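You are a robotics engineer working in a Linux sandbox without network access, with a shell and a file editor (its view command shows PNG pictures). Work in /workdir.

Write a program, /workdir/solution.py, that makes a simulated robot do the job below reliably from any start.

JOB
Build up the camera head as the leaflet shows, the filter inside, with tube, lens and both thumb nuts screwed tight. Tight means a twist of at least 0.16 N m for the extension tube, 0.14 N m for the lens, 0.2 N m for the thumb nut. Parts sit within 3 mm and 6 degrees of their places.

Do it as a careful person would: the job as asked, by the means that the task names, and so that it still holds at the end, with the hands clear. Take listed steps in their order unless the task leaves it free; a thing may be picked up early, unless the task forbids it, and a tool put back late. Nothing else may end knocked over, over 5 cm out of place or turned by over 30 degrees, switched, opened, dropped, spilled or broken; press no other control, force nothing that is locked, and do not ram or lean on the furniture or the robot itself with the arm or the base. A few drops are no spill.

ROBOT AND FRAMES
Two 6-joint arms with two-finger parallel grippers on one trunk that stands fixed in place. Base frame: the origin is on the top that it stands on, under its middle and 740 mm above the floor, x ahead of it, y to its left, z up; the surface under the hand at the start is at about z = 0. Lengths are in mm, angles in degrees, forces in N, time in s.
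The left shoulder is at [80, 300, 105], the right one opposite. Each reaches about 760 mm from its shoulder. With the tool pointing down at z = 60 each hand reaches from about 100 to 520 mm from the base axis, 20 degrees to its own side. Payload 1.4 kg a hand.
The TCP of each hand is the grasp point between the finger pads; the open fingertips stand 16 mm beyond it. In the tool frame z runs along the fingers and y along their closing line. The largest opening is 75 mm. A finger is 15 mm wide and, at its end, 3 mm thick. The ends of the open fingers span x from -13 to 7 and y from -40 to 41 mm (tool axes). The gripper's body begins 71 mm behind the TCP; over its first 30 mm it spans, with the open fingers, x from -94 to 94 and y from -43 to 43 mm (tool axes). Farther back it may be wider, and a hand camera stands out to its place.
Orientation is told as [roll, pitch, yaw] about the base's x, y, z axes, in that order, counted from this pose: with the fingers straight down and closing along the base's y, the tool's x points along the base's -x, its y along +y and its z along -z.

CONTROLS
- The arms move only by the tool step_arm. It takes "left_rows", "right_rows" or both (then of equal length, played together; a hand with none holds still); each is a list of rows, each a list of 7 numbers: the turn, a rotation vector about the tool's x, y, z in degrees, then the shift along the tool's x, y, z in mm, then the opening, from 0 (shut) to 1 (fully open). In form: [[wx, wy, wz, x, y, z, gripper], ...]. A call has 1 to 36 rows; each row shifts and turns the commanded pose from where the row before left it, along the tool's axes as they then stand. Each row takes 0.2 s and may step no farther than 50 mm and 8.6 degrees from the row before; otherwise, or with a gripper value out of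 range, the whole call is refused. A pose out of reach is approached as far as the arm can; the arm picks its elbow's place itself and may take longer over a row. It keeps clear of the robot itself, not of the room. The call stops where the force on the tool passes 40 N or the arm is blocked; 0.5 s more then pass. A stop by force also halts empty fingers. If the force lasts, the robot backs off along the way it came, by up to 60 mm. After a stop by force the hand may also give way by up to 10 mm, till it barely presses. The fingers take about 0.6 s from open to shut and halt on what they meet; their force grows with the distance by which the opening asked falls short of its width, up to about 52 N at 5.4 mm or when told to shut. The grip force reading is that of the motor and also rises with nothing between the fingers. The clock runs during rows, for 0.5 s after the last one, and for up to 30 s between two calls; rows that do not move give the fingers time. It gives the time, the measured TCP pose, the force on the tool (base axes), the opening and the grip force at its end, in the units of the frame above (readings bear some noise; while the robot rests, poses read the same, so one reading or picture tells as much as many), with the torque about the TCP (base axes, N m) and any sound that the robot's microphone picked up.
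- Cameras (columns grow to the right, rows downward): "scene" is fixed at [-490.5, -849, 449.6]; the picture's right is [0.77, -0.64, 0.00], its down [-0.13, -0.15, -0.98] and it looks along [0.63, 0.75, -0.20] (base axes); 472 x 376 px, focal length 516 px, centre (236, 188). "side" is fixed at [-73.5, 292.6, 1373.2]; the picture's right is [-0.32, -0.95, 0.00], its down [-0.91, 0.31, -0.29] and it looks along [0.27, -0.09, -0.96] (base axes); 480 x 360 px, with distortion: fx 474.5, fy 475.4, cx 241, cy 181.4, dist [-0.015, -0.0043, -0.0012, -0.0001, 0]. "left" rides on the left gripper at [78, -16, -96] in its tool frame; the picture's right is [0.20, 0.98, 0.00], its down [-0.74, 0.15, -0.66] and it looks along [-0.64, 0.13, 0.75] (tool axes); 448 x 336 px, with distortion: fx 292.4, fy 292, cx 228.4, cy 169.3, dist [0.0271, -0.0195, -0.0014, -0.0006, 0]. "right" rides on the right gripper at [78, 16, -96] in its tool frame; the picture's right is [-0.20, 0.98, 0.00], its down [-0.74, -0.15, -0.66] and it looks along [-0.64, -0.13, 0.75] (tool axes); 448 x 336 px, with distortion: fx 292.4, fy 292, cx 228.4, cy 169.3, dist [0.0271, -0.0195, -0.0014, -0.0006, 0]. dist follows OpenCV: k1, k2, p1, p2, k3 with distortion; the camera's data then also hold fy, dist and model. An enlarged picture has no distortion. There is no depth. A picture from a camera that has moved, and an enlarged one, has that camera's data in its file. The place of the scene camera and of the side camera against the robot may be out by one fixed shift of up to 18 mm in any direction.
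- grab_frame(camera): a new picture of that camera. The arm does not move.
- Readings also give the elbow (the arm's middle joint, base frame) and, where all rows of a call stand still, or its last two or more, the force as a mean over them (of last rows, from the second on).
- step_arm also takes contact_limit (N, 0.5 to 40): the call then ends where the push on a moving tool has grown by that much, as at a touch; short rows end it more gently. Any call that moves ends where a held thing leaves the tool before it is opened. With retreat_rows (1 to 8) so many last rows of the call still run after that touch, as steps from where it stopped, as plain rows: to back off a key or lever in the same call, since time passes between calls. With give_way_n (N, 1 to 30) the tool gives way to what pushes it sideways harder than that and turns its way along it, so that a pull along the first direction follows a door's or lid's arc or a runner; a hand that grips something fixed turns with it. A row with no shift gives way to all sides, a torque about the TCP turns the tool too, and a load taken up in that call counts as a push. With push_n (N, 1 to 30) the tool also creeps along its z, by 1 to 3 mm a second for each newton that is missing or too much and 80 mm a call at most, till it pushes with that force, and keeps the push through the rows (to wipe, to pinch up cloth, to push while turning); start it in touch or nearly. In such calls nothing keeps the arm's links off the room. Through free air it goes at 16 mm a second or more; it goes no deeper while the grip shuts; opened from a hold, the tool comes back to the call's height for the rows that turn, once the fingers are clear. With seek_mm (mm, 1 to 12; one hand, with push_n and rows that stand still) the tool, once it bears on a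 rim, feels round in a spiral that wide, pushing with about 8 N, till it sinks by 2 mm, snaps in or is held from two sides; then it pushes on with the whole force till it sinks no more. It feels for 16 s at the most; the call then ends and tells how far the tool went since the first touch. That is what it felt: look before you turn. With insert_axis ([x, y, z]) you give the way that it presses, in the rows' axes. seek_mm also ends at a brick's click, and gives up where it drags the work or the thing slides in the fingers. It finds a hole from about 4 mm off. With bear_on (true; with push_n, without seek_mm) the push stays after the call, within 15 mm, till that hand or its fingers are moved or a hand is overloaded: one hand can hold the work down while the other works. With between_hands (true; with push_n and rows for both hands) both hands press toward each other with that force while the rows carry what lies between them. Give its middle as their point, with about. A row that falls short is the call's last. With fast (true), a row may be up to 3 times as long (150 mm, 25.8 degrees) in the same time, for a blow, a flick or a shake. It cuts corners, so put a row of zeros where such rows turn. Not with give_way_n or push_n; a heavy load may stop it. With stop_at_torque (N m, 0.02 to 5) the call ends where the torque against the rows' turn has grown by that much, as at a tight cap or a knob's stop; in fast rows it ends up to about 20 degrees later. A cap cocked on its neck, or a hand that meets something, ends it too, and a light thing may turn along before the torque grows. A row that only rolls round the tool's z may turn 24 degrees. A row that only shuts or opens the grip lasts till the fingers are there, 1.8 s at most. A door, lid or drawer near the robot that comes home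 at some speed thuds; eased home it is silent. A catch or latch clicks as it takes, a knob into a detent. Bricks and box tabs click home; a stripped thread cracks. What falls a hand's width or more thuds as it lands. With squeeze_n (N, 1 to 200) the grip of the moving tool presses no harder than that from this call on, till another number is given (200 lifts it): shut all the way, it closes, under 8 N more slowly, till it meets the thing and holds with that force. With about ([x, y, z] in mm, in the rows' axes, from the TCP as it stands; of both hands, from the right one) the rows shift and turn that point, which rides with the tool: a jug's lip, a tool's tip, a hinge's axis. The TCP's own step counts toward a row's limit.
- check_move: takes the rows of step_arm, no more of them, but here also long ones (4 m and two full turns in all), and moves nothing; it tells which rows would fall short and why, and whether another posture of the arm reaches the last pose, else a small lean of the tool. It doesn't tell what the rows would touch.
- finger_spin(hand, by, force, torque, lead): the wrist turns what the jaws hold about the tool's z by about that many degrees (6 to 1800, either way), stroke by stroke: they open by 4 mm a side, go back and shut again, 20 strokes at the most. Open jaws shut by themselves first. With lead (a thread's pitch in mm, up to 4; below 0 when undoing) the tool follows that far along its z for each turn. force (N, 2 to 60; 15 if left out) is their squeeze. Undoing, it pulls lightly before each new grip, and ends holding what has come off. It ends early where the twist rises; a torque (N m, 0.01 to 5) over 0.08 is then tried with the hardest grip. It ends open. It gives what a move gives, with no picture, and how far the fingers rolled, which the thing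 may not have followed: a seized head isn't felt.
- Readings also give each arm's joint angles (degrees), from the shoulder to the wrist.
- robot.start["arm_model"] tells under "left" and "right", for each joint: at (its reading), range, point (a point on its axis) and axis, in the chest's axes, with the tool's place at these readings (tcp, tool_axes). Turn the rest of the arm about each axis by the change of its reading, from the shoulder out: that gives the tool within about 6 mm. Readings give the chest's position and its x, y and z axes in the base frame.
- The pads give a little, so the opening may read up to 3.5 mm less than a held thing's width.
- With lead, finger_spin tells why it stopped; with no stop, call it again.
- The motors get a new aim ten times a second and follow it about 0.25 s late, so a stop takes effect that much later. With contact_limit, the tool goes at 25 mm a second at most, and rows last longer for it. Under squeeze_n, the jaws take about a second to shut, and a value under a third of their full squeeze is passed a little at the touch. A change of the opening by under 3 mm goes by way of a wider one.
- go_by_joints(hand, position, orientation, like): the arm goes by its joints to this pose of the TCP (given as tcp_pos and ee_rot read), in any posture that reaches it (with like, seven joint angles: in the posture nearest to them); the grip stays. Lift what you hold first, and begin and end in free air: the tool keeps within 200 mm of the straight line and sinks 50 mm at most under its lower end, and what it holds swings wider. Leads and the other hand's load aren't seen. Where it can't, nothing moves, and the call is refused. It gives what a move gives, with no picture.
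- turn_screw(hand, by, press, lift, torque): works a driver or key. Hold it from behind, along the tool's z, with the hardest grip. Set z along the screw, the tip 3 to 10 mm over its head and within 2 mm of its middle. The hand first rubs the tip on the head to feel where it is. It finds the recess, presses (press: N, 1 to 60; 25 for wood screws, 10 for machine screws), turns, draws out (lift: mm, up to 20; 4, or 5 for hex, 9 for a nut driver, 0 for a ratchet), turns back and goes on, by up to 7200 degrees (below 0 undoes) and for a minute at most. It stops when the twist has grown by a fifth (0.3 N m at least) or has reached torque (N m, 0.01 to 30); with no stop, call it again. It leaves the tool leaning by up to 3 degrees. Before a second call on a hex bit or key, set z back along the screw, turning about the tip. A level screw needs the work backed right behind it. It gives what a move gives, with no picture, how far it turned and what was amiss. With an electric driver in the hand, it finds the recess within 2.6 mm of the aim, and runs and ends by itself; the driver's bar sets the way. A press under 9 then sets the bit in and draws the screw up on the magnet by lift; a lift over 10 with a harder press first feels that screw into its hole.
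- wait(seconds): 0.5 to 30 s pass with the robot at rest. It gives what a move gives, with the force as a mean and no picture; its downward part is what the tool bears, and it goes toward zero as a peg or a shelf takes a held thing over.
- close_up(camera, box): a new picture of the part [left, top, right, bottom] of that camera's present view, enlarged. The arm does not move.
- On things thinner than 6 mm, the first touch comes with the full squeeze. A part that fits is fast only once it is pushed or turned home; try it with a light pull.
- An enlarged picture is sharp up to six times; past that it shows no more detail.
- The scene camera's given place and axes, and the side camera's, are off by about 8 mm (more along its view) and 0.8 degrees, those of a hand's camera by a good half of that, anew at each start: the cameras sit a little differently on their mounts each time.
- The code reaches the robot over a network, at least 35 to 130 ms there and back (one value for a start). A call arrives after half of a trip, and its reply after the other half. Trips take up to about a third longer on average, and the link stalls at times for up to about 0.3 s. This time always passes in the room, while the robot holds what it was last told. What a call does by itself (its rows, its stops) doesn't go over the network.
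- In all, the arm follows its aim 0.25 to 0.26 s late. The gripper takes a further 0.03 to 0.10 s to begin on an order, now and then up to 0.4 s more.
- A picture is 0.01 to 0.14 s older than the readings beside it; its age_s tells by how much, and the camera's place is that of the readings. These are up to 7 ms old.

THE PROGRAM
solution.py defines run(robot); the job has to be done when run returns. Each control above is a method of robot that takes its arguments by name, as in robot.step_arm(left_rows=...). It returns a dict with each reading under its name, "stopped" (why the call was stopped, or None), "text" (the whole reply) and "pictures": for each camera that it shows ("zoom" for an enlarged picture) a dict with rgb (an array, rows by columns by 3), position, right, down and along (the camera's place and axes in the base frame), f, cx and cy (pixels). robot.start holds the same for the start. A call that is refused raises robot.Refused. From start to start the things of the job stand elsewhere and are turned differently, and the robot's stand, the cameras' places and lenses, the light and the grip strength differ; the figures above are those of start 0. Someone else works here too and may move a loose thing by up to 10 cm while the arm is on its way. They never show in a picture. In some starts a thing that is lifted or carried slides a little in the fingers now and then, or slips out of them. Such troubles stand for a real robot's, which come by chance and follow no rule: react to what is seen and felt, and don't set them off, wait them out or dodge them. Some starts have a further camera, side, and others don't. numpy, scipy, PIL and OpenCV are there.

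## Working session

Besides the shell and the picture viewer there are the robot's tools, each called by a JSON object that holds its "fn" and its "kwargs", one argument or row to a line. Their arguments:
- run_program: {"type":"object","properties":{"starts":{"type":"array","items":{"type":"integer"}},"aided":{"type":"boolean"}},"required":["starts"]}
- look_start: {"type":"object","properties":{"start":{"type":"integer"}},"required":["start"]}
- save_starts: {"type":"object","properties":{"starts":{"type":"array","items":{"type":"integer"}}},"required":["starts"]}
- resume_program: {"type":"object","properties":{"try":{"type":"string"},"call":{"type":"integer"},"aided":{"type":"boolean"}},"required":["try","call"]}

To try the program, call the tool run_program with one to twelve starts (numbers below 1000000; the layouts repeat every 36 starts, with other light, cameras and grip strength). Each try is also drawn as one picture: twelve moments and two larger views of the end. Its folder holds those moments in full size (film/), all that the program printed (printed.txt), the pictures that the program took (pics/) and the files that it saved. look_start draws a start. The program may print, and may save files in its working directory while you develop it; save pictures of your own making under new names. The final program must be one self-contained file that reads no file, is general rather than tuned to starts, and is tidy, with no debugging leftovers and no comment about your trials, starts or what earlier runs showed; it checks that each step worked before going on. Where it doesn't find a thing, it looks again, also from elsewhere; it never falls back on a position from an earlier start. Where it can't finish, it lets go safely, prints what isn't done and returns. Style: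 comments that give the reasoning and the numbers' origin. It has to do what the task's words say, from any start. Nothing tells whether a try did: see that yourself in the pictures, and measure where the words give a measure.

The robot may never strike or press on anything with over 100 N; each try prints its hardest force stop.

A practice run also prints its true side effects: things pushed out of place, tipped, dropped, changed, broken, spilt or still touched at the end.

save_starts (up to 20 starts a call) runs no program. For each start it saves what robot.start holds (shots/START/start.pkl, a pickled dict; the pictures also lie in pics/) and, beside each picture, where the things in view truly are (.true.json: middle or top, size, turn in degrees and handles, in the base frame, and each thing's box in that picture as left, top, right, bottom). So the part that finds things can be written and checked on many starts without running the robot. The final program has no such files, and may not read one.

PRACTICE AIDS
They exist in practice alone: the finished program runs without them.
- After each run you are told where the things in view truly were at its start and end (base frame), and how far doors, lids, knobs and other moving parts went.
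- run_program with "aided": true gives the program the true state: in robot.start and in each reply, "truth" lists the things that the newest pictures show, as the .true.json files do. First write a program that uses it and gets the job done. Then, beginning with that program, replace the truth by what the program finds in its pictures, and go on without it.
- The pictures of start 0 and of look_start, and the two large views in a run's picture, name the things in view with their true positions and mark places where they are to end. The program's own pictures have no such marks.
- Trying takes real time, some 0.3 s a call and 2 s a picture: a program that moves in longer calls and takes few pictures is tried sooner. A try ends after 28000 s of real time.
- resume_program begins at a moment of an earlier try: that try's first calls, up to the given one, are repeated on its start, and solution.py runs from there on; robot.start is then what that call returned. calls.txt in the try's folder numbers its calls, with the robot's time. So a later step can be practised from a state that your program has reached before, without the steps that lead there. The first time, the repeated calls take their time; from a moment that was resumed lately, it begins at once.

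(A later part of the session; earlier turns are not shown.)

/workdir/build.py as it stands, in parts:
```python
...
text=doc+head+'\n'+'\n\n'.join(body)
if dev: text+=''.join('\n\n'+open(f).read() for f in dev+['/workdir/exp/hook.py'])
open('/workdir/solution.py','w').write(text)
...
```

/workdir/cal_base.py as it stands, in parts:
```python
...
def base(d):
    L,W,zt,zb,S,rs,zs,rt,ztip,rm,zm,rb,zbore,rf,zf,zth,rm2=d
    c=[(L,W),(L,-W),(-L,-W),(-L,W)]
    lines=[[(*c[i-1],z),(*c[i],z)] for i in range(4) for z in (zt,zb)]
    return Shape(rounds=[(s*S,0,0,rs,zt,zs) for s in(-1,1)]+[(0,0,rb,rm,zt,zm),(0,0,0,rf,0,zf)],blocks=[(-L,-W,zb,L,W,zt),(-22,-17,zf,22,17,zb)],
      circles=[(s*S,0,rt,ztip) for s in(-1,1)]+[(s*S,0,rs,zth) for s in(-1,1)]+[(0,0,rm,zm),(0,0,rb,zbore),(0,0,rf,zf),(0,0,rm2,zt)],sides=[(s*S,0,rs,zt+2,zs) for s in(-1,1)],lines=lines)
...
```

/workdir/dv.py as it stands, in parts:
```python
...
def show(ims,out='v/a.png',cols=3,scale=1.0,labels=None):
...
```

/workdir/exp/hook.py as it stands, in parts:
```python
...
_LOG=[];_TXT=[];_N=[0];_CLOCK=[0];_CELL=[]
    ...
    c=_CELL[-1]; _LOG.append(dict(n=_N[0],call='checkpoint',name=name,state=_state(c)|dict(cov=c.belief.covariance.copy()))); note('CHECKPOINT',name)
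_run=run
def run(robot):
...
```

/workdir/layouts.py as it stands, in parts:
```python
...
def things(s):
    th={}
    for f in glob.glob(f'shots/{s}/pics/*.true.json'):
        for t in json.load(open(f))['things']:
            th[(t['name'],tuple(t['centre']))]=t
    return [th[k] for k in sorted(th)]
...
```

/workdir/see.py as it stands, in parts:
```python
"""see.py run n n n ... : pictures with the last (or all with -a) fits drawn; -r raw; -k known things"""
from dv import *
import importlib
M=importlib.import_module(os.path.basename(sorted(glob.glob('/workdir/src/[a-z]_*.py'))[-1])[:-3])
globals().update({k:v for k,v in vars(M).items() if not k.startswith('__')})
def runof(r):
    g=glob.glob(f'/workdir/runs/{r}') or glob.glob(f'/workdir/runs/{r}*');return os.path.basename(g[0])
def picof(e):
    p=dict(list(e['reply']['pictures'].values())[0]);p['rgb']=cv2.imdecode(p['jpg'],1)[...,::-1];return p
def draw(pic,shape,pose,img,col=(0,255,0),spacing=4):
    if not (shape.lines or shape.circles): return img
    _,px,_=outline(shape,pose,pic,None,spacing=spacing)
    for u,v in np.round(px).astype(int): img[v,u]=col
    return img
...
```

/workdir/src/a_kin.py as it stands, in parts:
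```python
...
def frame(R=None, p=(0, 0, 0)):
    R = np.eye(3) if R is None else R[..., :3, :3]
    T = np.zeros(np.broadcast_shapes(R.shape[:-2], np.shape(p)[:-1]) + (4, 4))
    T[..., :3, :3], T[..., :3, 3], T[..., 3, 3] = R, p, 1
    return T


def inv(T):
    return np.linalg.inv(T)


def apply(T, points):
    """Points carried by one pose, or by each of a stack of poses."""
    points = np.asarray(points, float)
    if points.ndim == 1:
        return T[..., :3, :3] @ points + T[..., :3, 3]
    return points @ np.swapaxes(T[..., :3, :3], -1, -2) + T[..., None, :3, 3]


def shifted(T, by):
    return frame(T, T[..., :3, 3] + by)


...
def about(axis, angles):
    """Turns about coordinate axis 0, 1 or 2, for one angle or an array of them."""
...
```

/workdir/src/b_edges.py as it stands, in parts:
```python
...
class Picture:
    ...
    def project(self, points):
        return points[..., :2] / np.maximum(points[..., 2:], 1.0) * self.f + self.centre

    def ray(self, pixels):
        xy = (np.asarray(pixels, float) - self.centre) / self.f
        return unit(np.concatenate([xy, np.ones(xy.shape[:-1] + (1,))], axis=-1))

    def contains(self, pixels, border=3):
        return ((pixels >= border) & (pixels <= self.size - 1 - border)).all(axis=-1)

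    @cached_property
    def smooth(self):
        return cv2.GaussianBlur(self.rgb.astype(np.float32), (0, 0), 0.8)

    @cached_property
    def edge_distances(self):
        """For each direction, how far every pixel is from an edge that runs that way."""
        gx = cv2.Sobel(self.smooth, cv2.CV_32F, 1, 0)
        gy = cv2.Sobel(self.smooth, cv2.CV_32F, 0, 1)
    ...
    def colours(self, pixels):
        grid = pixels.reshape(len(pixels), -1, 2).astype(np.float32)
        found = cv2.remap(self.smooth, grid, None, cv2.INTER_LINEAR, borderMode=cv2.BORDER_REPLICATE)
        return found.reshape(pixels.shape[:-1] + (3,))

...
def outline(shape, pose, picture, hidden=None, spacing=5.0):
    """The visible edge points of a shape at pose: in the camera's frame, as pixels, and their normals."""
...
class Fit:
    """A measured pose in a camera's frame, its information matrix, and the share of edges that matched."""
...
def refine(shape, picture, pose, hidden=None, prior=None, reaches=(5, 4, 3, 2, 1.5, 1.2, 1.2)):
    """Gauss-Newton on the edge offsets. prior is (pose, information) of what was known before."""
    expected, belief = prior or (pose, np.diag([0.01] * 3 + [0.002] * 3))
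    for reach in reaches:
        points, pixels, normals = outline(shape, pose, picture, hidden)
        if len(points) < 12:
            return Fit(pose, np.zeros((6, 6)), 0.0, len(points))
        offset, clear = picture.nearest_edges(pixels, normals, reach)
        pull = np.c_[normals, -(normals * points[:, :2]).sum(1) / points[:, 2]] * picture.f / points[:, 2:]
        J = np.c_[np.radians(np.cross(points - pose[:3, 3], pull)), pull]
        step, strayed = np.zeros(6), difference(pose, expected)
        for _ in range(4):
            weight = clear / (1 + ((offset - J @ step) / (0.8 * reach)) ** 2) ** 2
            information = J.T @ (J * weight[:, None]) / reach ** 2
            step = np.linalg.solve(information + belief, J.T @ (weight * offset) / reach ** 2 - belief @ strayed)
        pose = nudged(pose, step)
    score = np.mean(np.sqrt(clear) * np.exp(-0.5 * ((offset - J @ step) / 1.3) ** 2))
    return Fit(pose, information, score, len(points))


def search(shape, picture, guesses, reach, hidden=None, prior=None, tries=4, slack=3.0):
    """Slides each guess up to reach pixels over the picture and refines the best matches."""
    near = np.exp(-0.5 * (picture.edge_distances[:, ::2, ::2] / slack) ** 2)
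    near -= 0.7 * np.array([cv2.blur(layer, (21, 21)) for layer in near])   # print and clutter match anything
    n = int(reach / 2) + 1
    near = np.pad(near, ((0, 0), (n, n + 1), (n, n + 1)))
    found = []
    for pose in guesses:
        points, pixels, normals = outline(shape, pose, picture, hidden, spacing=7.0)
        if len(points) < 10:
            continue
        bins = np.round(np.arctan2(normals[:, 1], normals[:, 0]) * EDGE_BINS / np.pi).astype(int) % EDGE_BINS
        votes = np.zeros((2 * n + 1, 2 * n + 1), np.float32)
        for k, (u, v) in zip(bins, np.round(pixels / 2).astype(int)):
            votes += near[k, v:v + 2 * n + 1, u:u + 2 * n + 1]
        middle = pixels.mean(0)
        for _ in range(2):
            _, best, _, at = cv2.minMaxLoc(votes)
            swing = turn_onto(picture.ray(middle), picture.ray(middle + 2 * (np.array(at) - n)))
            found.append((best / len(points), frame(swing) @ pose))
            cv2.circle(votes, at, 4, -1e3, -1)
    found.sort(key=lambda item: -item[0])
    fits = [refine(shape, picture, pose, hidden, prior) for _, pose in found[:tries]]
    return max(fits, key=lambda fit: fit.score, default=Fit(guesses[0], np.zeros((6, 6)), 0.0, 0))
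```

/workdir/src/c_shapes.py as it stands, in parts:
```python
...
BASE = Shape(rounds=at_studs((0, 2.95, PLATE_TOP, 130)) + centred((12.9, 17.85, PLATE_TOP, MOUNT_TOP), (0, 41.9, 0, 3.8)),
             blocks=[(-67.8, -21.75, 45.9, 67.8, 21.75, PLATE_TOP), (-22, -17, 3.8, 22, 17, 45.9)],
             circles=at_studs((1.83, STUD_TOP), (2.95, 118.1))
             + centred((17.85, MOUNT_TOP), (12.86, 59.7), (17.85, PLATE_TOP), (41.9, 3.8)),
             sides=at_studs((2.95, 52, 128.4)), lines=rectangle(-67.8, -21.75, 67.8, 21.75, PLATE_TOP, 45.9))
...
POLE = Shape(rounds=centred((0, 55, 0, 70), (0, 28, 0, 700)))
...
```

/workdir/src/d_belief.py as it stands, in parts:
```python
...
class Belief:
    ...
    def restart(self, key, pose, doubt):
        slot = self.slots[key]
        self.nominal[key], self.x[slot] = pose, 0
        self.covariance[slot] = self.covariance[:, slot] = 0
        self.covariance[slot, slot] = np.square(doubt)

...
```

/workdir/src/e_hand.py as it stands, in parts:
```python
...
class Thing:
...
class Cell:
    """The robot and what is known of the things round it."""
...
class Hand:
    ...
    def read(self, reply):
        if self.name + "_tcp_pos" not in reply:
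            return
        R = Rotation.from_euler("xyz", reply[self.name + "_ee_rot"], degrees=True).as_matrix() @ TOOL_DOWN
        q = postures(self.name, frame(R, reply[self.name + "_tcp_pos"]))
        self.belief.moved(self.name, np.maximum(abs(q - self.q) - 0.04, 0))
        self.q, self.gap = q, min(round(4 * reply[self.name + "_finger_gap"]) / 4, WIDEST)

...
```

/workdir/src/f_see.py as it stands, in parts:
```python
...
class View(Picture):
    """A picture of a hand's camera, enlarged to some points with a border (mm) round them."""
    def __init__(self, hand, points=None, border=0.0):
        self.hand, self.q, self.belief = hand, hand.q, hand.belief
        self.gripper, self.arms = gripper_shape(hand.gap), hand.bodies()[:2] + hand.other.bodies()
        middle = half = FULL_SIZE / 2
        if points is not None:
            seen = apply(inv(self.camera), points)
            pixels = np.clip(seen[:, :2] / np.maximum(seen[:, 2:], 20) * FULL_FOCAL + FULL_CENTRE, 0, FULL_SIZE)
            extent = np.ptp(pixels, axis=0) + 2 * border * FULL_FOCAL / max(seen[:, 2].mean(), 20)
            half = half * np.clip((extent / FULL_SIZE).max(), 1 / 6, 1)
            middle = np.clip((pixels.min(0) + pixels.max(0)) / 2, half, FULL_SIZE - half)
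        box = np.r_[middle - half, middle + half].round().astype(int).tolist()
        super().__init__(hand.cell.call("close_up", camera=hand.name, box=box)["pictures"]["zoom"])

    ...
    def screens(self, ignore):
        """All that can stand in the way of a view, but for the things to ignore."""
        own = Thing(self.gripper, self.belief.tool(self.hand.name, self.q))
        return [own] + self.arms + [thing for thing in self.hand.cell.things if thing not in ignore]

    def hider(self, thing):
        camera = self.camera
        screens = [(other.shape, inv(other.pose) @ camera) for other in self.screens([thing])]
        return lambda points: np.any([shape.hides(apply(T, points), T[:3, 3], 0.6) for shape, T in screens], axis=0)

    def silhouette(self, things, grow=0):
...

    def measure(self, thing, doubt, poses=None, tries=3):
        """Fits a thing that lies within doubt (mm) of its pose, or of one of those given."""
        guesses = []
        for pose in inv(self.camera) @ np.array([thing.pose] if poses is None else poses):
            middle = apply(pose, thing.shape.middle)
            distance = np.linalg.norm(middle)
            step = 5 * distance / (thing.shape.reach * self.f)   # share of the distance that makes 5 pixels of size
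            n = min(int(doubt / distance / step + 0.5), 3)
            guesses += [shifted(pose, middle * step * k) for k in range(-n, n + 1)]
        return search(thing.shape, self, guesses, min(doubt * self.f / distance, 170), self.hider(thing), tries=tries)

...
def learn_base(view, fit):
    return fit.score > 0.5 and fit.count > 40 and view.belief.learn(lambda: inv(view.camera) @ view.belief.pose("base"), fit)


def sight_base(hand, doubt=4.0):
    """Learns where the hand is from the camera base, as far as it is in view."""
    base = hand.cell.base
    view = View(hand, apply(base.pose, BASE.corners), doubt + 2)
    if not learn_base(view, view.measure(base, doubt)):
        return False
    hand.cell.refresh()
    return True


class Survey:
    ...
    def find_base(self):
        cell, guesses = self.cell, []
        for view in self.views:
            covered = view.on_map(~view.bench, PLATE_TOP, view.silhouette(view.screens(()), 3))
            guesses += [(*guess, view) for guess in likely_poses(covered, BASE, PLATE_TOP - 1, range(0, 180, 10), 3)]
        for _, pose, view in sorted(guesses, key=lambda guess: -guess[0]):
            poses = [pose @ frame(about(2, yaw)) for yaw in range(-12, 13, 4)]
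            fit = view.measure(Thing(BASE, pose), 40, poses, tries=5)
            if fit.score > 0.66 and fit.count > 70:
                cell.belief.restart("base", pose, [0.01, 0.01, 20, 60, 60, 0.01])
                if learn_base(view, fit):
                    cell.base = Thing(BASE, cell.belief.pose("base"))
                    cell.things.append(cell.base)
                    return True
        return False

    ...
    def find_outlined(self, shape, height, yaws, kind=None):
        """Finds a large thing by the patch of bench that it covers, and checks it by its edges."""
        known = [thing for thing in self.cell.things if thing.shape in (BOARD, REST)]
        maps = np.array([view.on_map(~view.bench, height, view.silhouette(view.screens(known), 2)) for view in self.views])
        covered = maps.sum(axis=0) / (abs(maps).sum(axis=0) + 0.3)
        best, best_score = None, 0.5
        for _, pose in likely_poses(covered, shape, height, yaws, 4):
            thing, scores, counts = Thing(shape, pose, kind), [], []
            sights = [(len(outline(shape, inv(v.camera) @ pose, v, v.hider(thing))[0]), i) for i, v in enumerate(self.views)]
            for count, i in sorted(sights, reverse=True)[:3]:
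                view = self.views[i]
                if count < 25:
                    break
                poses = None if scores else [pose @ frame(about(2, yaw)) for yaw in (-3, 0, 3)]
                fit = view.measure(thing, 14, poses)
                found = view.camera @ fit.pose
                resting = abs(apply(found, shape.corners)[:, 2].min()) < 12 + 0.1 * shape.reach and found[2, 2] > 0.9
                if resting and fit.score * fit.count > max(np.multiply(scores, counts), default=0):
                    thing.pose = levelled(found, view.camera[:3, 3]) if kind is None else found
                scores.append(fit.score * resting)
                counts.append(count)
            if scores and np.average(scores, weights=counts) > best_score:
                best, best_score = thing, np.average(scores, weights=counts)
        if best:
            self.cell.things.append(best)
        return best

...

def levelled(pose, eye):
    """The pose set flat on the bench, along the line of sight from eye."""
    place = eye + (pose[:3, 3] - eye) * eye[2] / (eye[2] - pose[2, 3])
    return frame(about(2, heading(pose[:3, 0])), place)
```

View /workdir/v/a.png

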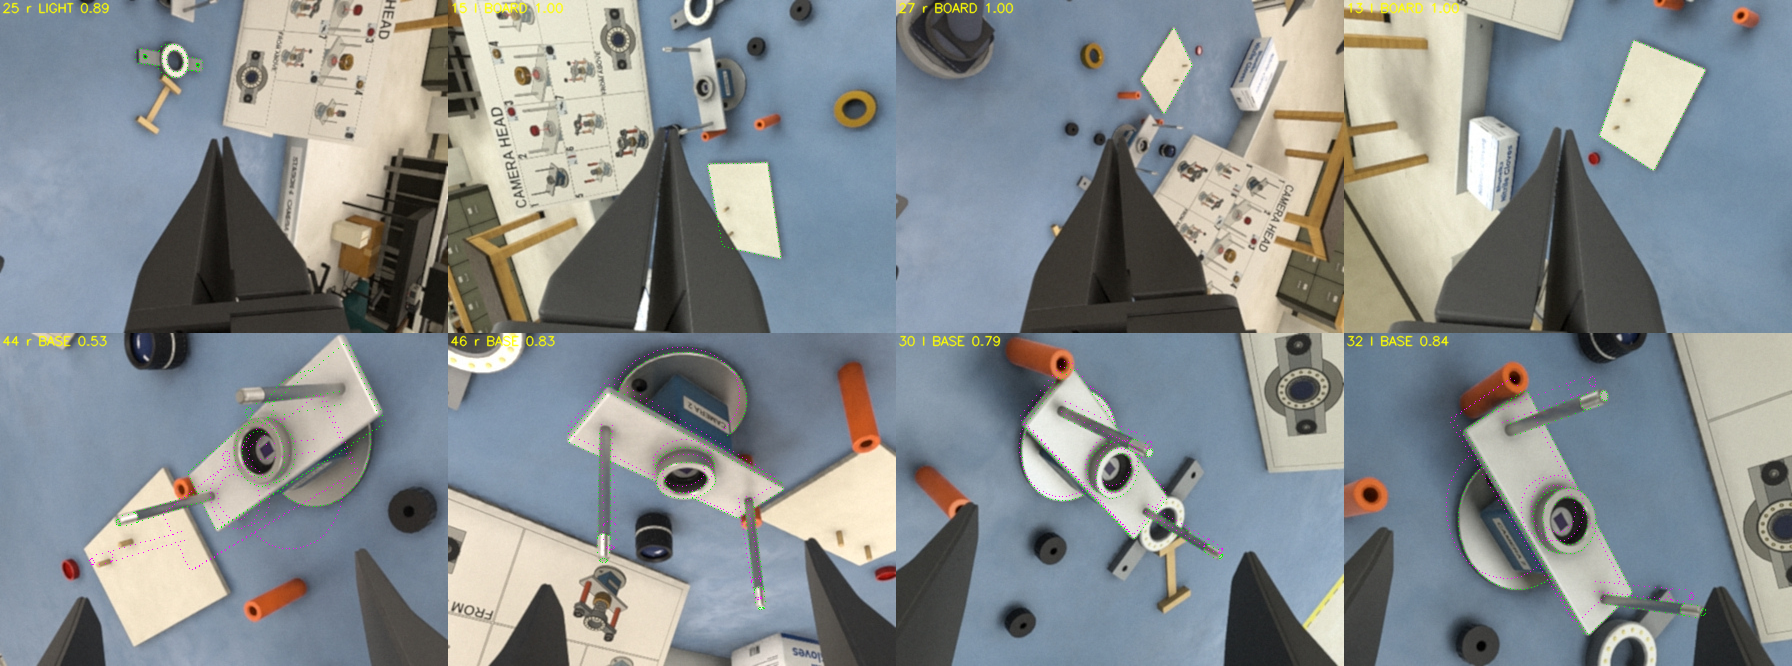

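```bash
cd /workdir && cat > ed.py <<'E'
def rep(f,*pairs):
    p=f if '/' in f else __import__('glob').glob(f'/workdir/src/{f}_*.py')[0]
    s=open(p).read()
    for a,b in zip(pairs[::2],pairs[1::2]):
        if isinstance(a,tuple):
            assert s.count(a[0])==1,(s.count(a[0]),a[0]); i=s.index(a[0]); j=s.index(a[1],i+1) if a[1] else len(s); s=s[:i]+b+s[j:]
        else:
            assert s.count(a)==1,(s.count(a),a); s=s.replace(a,b)
    open(p,'w').write(s)
E
python3 - <<'E'
from ed import rep
rep('b','''    return max(fits, key=lambda fit: fit.score, default=Fit(guesses[0], np.zeros((6, 6)), 0.0, 0))
''','''    best = max(fits, key=lambda fit: fit.score, default=Fit(guesses[0], np.zeros((6, 6)), 0.0, 0))
    while 0.25 < best.score < 0.85:   # it may have caught on some of its edges only: reach farther
        fit = max((refine(shape, picture, best.pose, hidden, prior, (far, far, 0.7 * far, 4, 3, 2, 1.5, 1.2, 1.2))
                   for far in (6, 13)), key=lambda fit: fit.score)
        if fit.score < best.score + 0.01:
            break
        best = fit
    return best
''','''    expected, belief = prior or (pose, np.diag([0.01] * 3 + [0.002] * 3))
''','''    expected, belief = prior or (pose, np.zeros((6, 6)))
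    damping = np.diag([0.02] * 3 + [0.005] * 3)
''','np.linalg.solve(information + belief, J.T','np.linalg.solve(information + belief + damping, J.T')
rep('f',('    def measure(','    @cached_property'),'''    def measure(self, thing, doubt, poses=None, tries=3, level=False):
        """Fits a thing that lies within doubt (mm) of its pose, or of one of those given.

        With level, it keeps its height and tilt.
        """
        to_camera, guesses, prior = inv(self.camera), [], None
        for pose in to_camera @ np.array([thing.pose] if poses is None else poses):
            middle = apply(pose, thing.shape.middle)
            distance = np.linalg.norm(middle)
            step = 5 * distance / (thing.shape.reach * self.f)   # share of the distance that makes 5 pixels of size
            n = 0 if level else min(int(doubt / distance / step + 0.5), 3)
            guesses += [shifted(pose, middle * step * k) for k in range(-n, n + 1)]
        if level:
            axes = np.kron(np.eye(2), to_camera[:3, :3])
            prior = to_camera @ thing.pose, axes @ np.diag(np.array([0.1, 0.1, 100, 100, 100, 0.5]) ** -2) @ axes.T
        return search(thing.shape, self, guesses, min(doubt * self.f / distance, 170), self.hider(thing), prior, tries)

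''','fit.score > 0.5 and fit.count > 40','fit.score > 0.66 and fit.count > 60',
('            thing, scores, counts = Thing(','        if best:'),'''            thing, fits = Thing(shape, pose, kind), []
            counts = [len(outline(shape, inv(v.camera) @ pose, v, v.hider(thing))[0]) for v in self.views]
            for view in [self.views[i] for i in np.argsort(counts)[::-1][:3] if counts[i] > 20]:
                fits.append(view.measure(thing, 14, level=kind is None))
                if fits[-1].score > 0.6:
                    thing.pose = view.camera @ fits[-1].pose
            score = sum(fit.score * fit.count for fit in fits) / (sum(fit.count for fit in fits) + 10)
            if score > best_score:
                best, best_score = thing, score
''',('def levelled(',None),'',
'''            if fit.score > 0.66 and fit.count > 70:
                cell.belief.restart("base", pose, [0.01, 0.01, 20, 60, 60, 0.01])
                if learn_base(view, fit):
                    cell.base = Thing(BASE, cell.belief.pose("base"))
                    cell.things.append(cell.base)
                    return True
''','''            cell.belief.restart("base", pose, [0.01, 0.01, 20, 60, 60, 0.01])
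            if learn_base(view, fit):
                cell.base = Thing(BASE, cell.belief.pose("base"))
                cell.things.append(cell.base)
                return True
''','''    if not learn_base(view, view.measure(base, doubt)):''','''    poses = [base.pose @ frame(about(2, 3 * k)) for k in range(-int(doubt / 15), int(doubt / 15) + 1)]
    if not learn_base(view, view.measure(base, doubt, poses)):''')
rep('/workdir/exp/hook.py','_run=run','''def restore(robot,state):
    cell=Cell(robot);b=cell.belief;b.x=state['x'].copy();b.nominal=dict(state['nominal'])
    if 'cov' in state: b.covariance=state['cov'].copy()
    kinds={k.name:k for k in globals().values() if isinstance(k,Kind)}
    cell.things=[]
    for name,pose,kind,on in state['things']:
        t=Thing(globals().get(name,POLE),pose,kinds.get(kind));t.on_base=on;cell.things.append(t)
        if name=='BASE': cell.base=t
    for h,(q,gap,aim,op,load) in zip(cell.hands,state['hands']):
        h.q,h.gap,h.aim,h.opening,h.load=q,gap,aim,op,(cell.things[load] if load is not None else None)
    return cell
def resume(robot,run,name):
    e=[e for e in _pickle.load(open(f'/workdir/runs/{run}/log.pkl','rb')) if e['call']=='checkpoint' and e['name']==name][-1]
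    _N[0]=e['n'];return restore(robot,e['state'])
_run=run''')
E
cat > off.py <<'E'
"""offline harness: everything of the dev build in this namespace"""
from dv import *
from see import runof,picof,draw
import re
for f in sorted(glob.glob('/workdir/src/[a-z]_*.py')):
    exec(compile(re.sub(r'from [a-z]_\w+ import \*.*','',open(f).read()),f,'exec'))
if 'run' not in globals(): run=None
exec(open('/workdir/exp/hook.py').read())
class Fake:
    Refused=RuntimeError
    def __init__(s): s.start=pickle.load(open('/workdir/shots/0/start.pkl','rb'))
    def close_up(s,**k): return {'pictures':{'zoom':s.next}}
def logof(r): return load(runof(r))
def cell_at(L,name=None,n=None):
    e=[e for e in L if 'state' in e and (e.get('name')==name if name else e['n']<=n)][-1]
    return restore(Fake(),e['state'])
def view_of(cell,e):
    for h,(q,gap,*_) in zip(cell.hands,e['state']['hands']): h.q,h.gap=q,gap
    cell.robot.next=picof(e);_LOG.append({});_N[0]=e['n']
    return View(cell.hands[e['args']['camera']=='right'])
def shots(L): return {e['n']:e for e in L if e['call']=='close_up'}
def notes(clear=True):
    print('\n'.join(_TXT));_TXT.clear()
shape_name=_shape_name
TXT=_TXT
E
python3 build.py exp/e5.py
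```

```text
1123 lines
```

{"fn": "run_program", "kwargs": {
  "starts": [0,28,7],
  "aided": true
}}

```text
start 0: the program ran to its end; ended at 109 s after 55 calls; force stops 0; side effects: none; picture: runs/010_start0/film.png
truly, at the start (base frame, mm): red filter middle [424.0, 453.0, 5.0], turned 92.0 degrees; ring light middle [384.0, -29.0, 8.0], turned 4.0 degrees; spacer middle [386.0, 175.0, 28.0], turned -169.0 degrees; spacer middle [289.0, 167.0, 28.0], turned -17.0 degrees; extension tube middle [182.0, 167.0, 9.0], turned -65.0 degrees; lens middle [492.0, 167.0, 19.0], turned 1.0 degrees; thumb nut middle [233.0, 32.0, 8.0], turned 79.0 degrees; thumb nut middle [300.0, 58.0, 8.0], turned 128.0 degrees; optics board middle [370.0, 320.0, 11.0], turned -90.0 degrees; light rest middle [361.0, -108.0, 6.0], turned -120.0 degrees; leaflet middle [646.0, 62.0, 133.0], turned -97.0 degrees
truly, at the end (base frame, mm): red filter middle [424.0, 453.0, 5.0], turned 92.0 degrees; ring light middle [384.0, -29.0, 8.0], turned 4.0 degrees; spacer middle [386.0, 175.0, 28.0], turned -169.0 degrees; spacer middle [289.0, 167.0, 28.0], turned -17.0 degrees; extension tube middle [182.0, 167.0, 9.0], turned -65.0 degrees; lens middle [492.0, 167.0, 19.0], turned 1.0 degrees; thumb nut middle [233.0, 32.0, 8.0], turned 79.0 degrees; thumb nut middle [300.0, 58.0, 8.0], turned 128.0 degrees; optics board middle [370.0, 320.0, 11.0], turned -90.0 degrees; light rest middle [361.0, -108.0, 6.0], turned -120.0 degrees
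[55 109s] end real 59.95 cpu 9.79

start 28: the program ran to its end; ended at 108 s after 55 calls; force stops 0; side effects: none; picture: runs/010_start28/film.png
truly, at the start (base frame, mm): red filter middle [476.0, 537.0, 8.0], turned -69.0 degrees; ring light middle [441.0, 175.0, 11.0], turned 109.0 degrees; spacer middle [632.0, 377.0, 28.0], turned 178.0 degrees; spacer middle [456.0, 273.0, 28.0], turned -16.0 degrees; extension tube middle [222.0, 555.0, 9.0], turned 36.0 degrees; lens middle [186.0, 295.0, 19.0], turned 137.0 degrees; thumb nut middle [289.0, 191.0, 8.0], turned 85.0 degrees; thumb nut middle [147.0, 59.0, 8.0], turned 32.0 degrees; optics board middle [401.0, 497.0, 11.0], turned -97.0 degrees; leaflet middle [620.0, 129.0, 133.0], turned -89.0 degrees; light rest middle [410.0, 30.0, 6.0], turned -90.0 degrees
truly, at the end (base frame, mm): red filter middle [476.0, 537.0, 8.0], turned -69.0 degrees; ring light middle [441.0, 175.0, 11.0], turned 109.0 degrees; spacer middle [632.0, 377.0, 28.0], turned 178.0 degrees; spacer middle [456.0, 273.0, 28.0], turned -16.0 degrees; extension tube middle [222.0, 555.0, 9.0], turned 36.0 degrees; lens middle [186.0, 295.0, 19.0], turned 137.0 degrees; thumb nut middle [289.0, 191.0, 8.0], turned 85.0 degrees; thumb nut middle [147.0, 59.0, 8.0], turned 32.0 degrees
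[55 108s] end real 58.40 cpu 8.92

start 7: the program ran to its end; ended at 125 s after 56 calls; force stops 0; side effects: none; picture: runs/010_start7/film.png
truly, at the start (base frame, mm): red filter middle [423.0, 39.0, 5.0], turned 172.0 degrees; ring light middle [374.0, -187.0, 15.0], turned -143.0 degrees; spacer middle [450.0, -90.0, 28.0], turned 97.0 degrees; spacer middle [342.0, 312.0, 7.0], turned 71.0 degrees; extension tube middle [210.0, 115.0, 9.0], turned 78.0 degrees; lens middle [254.0, -108.0, 19.0], turned -144.0 degrees; thumb nut middle [246.0, -27.0, 8.0], turned -138.0 degrees; thumb nut middle [253.0, -404.0, 8.0], turned -133.0 degrees; light rest middle [393.0, -250.0, 6.0], turned -106.0 degrees; optics board middle [417.0, 207.0, 11.0], turned -100.0 degrees; leaflet middle [629.0, -162.0, 133.0], turned -102.0 degrees; box of nitrile gloves middle [690.0, 480.0, 33.0], turned -86.0 degrees
truly, at the end (base frame, mm): red filter middle [423.0, 39.0, 5.0], turned 172.0 degrees; ring light middle [374.0, -187.0, 15.0], turned -143.0 degrees; spacer middle [450.0, -90.0, 28.0], turned 97.0 degrees; spacer middle [342.0, 312.0, 7.0], turned 71.0 degrees; extension tube middle [210.0, 115.0, 9.0], turned 78.0 degrees; lens middle [254.0, -108.0, 19.0], turned -144.0 degrees; thumb nut middle [246.0, -27.0, 8.0], turned -138.0 degrees; thumb nut middle [253.0, -404.0, 8.0], turned -133.0 degrees; light rest middle [393.0, -250.0, 6.0], turned -106.0 degrees; optics board middle [417.0, 207.0, 11.0], turned -100.0 degrees
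[56 125s] end real 66.05 cpu 9.64
```

```bash
cd /workdir && for r in runs/010*; do echo $r; grep -E "chi" $r/notes.txt | awk '{printf "%s/%s ",$7,$NF}'; echo; grep -E " cal |THING|PLACES" $r/notes.txt | cut -c10-170; done; cat > t9.py <<'E'
from off import *
L=logof('010_start28');S=shots(L);cell=cell_at(L,'mapped')
ims=[]
def rect(v,pose,xs,ys,z,k):
    X,Y=np.meshgrid(np.arange(*xs,1/k),np.arange(*ys,1/k))
    im=v.colours(v.project(apply(inv(v.camera)@pose,np.stack([X,Y,0*X+z],-1).reshape(-1,3)).reshape(*X.shape,3))).astype(np.uint8)
    im[::10*k,::2]=(0,160,0);im[::2,::10*k]=(0,160,0);im[-ys[0]*k]=(255,0,0);im[:,-xs[0]*k]=(255,0,0);return im
for r,N in (('010_start28',(13,15)),('010_start7',(13,25))):
    L=logof(r);S=shots(L);cell=cell_at(L,'mapped')
    for n in N:
        v=view_of(cell,S[n]);im=v.rgb.copy()
        for t in cell.things: draw(v,t.shape,inv(v.camera)@t.pose,im,(255,0,255),2)
        m=v.silhouette(v.screens(cell.things[3:]));im[cv2.Canny(m.astype(np.uint8)*255,1,1)>0]=(0,255,0)
        ims.append(im)
        T={shape_name(t.shape):t for t in cell.things}
        ims.append(rect(v,T['BOARD'].pose,(-100,100),(-70,70),6,2) if n==13 else rect(v,T['REST'].pose,(-50,50),(-40,40),12,4))
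show(ims,cols=4)
E
python3 t9.py
```

```text
runs/010_start0
chi/6 -0.34/3 0.80/1 0.80/2 0.83/3 0.84/3 0.86/4 0.87/2 0.84/2 0.85/6 0.85/1 0.89/5 0.86/2 0.88/5 0.85/5 
cal True [-0.2  -0.06  0.36  0.61 -1.59 -2.65] [-0.12  0.54 -0.35 -6.2   3.87  7.28] [ 0.38 -0.16  0.    0.01  0.   -0.09]
 cal True [ 1.18 -0.19 -0.54 -3.43 -1.73  2.07] [ 0.19  0.05  0.06  6.73  3.45 -4.09] [-0.39  0.09  0.   -0.37 -1.    0.42]
 THING BASE [374.58 112.07  -0.  ] 91.89
 THING LEAFLET [653.75  74.8    0.  ] -94.71
 THING BOARD [362.42 318.65  -0.31] 92.74
 THING REST [367.87 -97.13  -0.04] 62.28
 THING LIGHT [386.49 -13.17   0.45] 4.61
 PLACES filter [[416.0, 468.0]]
 PLACES extension tube [[172.0, 160.0], [200.0, 172.0], [176.0, 188.0]]
 PLACES lens [[232.0, 36.0], [296.0, 68.0], [180.0, 168.0], [744.0, 520.0], [508.0, 184.0], [480.0, 172.0], [360.0, 168.0], [744.0, 340.0]]
 PLACES spacer [[296.0, 176.0], [396.0, 192.0], [368.0, 188.0], [276.0, 156.0]]
 PLACES thumb nut [[240.0, 36.0], [304.0, 68.0], [188.0, 172.0], [760.0, 536.0], [368.0, 172.0], [488.0, 176.0], [524.0, 192.0], [760.0, 348.0]]
runs/010_start28
chi/4 0.41/2 0.80/1 0.86/3 0.87/2 0.86/2 0.85/2 0.85/1 0.87/2 0.84/5 0.86/3 0.88/7 0.91/3 0.92/4 0.90/3 
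cal True [ 0.15  0.04 -0.04 -2.32  1.52  0.81] [-0.28  0.8   0.33  0.84 -1.12 -0.45] [-0.02 -0.07 -0.   -0.02 -0.01  0.01]
 cal True [ 1.22  0.37 -0.41 -5.18 -1.15  0.21] [ 0.   -0.01 -0.35  0.62  2.05 -1.66] [-0.52 -0.3   0.   -0.25 -0.45  1.73]
 THING BASE [381.79 259.38  -0.  ] 91.35
 THING LEAFLET [643.22 124.34  -0.05] -84.89
 THING BOARD [394.85 466.17  -0.22] 87.39
 THING REST [395.9   48.45  -0.04] 97.77
 THING LIGHT [453.19 185.74  -3.18] 110.59
 PLACES filter [[476.0, 548.0], [468.0, 500.0]]
 PLACES extension tube [[228.0, 548.0], [220.0, 576.0], [248.0, 568.0]]
 PLACES lens [[224.0, 556.0], [296.0, 200.0], [192.0, 308.0], [60.0, -28.0], [164.0, 64.0], [228.0, 528.0], [616.0, 384.0], [724.0, 612.0]]
 PLACES spacer [[476.0, 288.0], [624.0, 384.0], [660.0, 408.0], [448.0, 276.0]]
 PLACES thumb nut [[224.0, 568.0], [300.0, 200.0], [192.0, 308.0], [60.0, -28.0], [168.0, 60.0], [224.0, 536.0], [624.0, 388.0], [776.0, 684.0]]
runs/010_start7
chi/1 -0.06/9 0.77/1 0.85/1 0.84/4 0.84/1 0.91/1 0.90/2 0.83/1 0.88/6 0.86/8 0.87/9 0.93/6 0.93/5 0.88/3 
cal True [-0.56  0.17  0.38  1.13  0.94  1.43] [-0.19  0.52 -0.11  0.04  0.23  3.45] [ 0.58 -0.44  0.    0.08 -0.03  0.01]
 cal True [ 0.98 -0.61  0.6  -1.24  1.24 -1.2 ] [-0.42  0.69 -0.18 -1.57 -5.11  5.96] [-0.62 -0.42  0.   -0.15  1.   -0.67]
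 THING BASE [369.65 -47.27   0.  ] 90.61
 THING LEAFLET [ 631.02 -155.75   -0.02] -99.19
 THING BOARD [405.13 197.02  -0.2 ] 80.83
 THING REST [ 387.68 -249.18   -0.01] 75.27
 THING LIGHT [ 374.36 -189.71    3.76] 37.10
 PLACES filter [[420.0, 44.0]]
 PLACES extension tube [[192.0, 108.0], [220.0, 120.0], [196.0, 136.0], [216.0, 92.0]]
 PLACES lens [[256.0, -400.0], [236.0, -28.0], [204.0, 112.0], [248.0, -100.0], [752.0, 372.0], [744.0, 116.0], [748.0, 68.0], [272.0, -116.0]]
 PLACES spacer [[464.0, -92.0], [332.0, 304.0], [436.0, -84.0], [304.0, 312.0], [300.0, 284.0]]
 PLACES thumb nut [[256.0, -404.0], [244.0, -28.0], [208.0, 116.0], [248.0, -104.0], [768.0, 380.0], [760.0, 124.0], [764.0, 68.0], [276.0, -108.0]]
```

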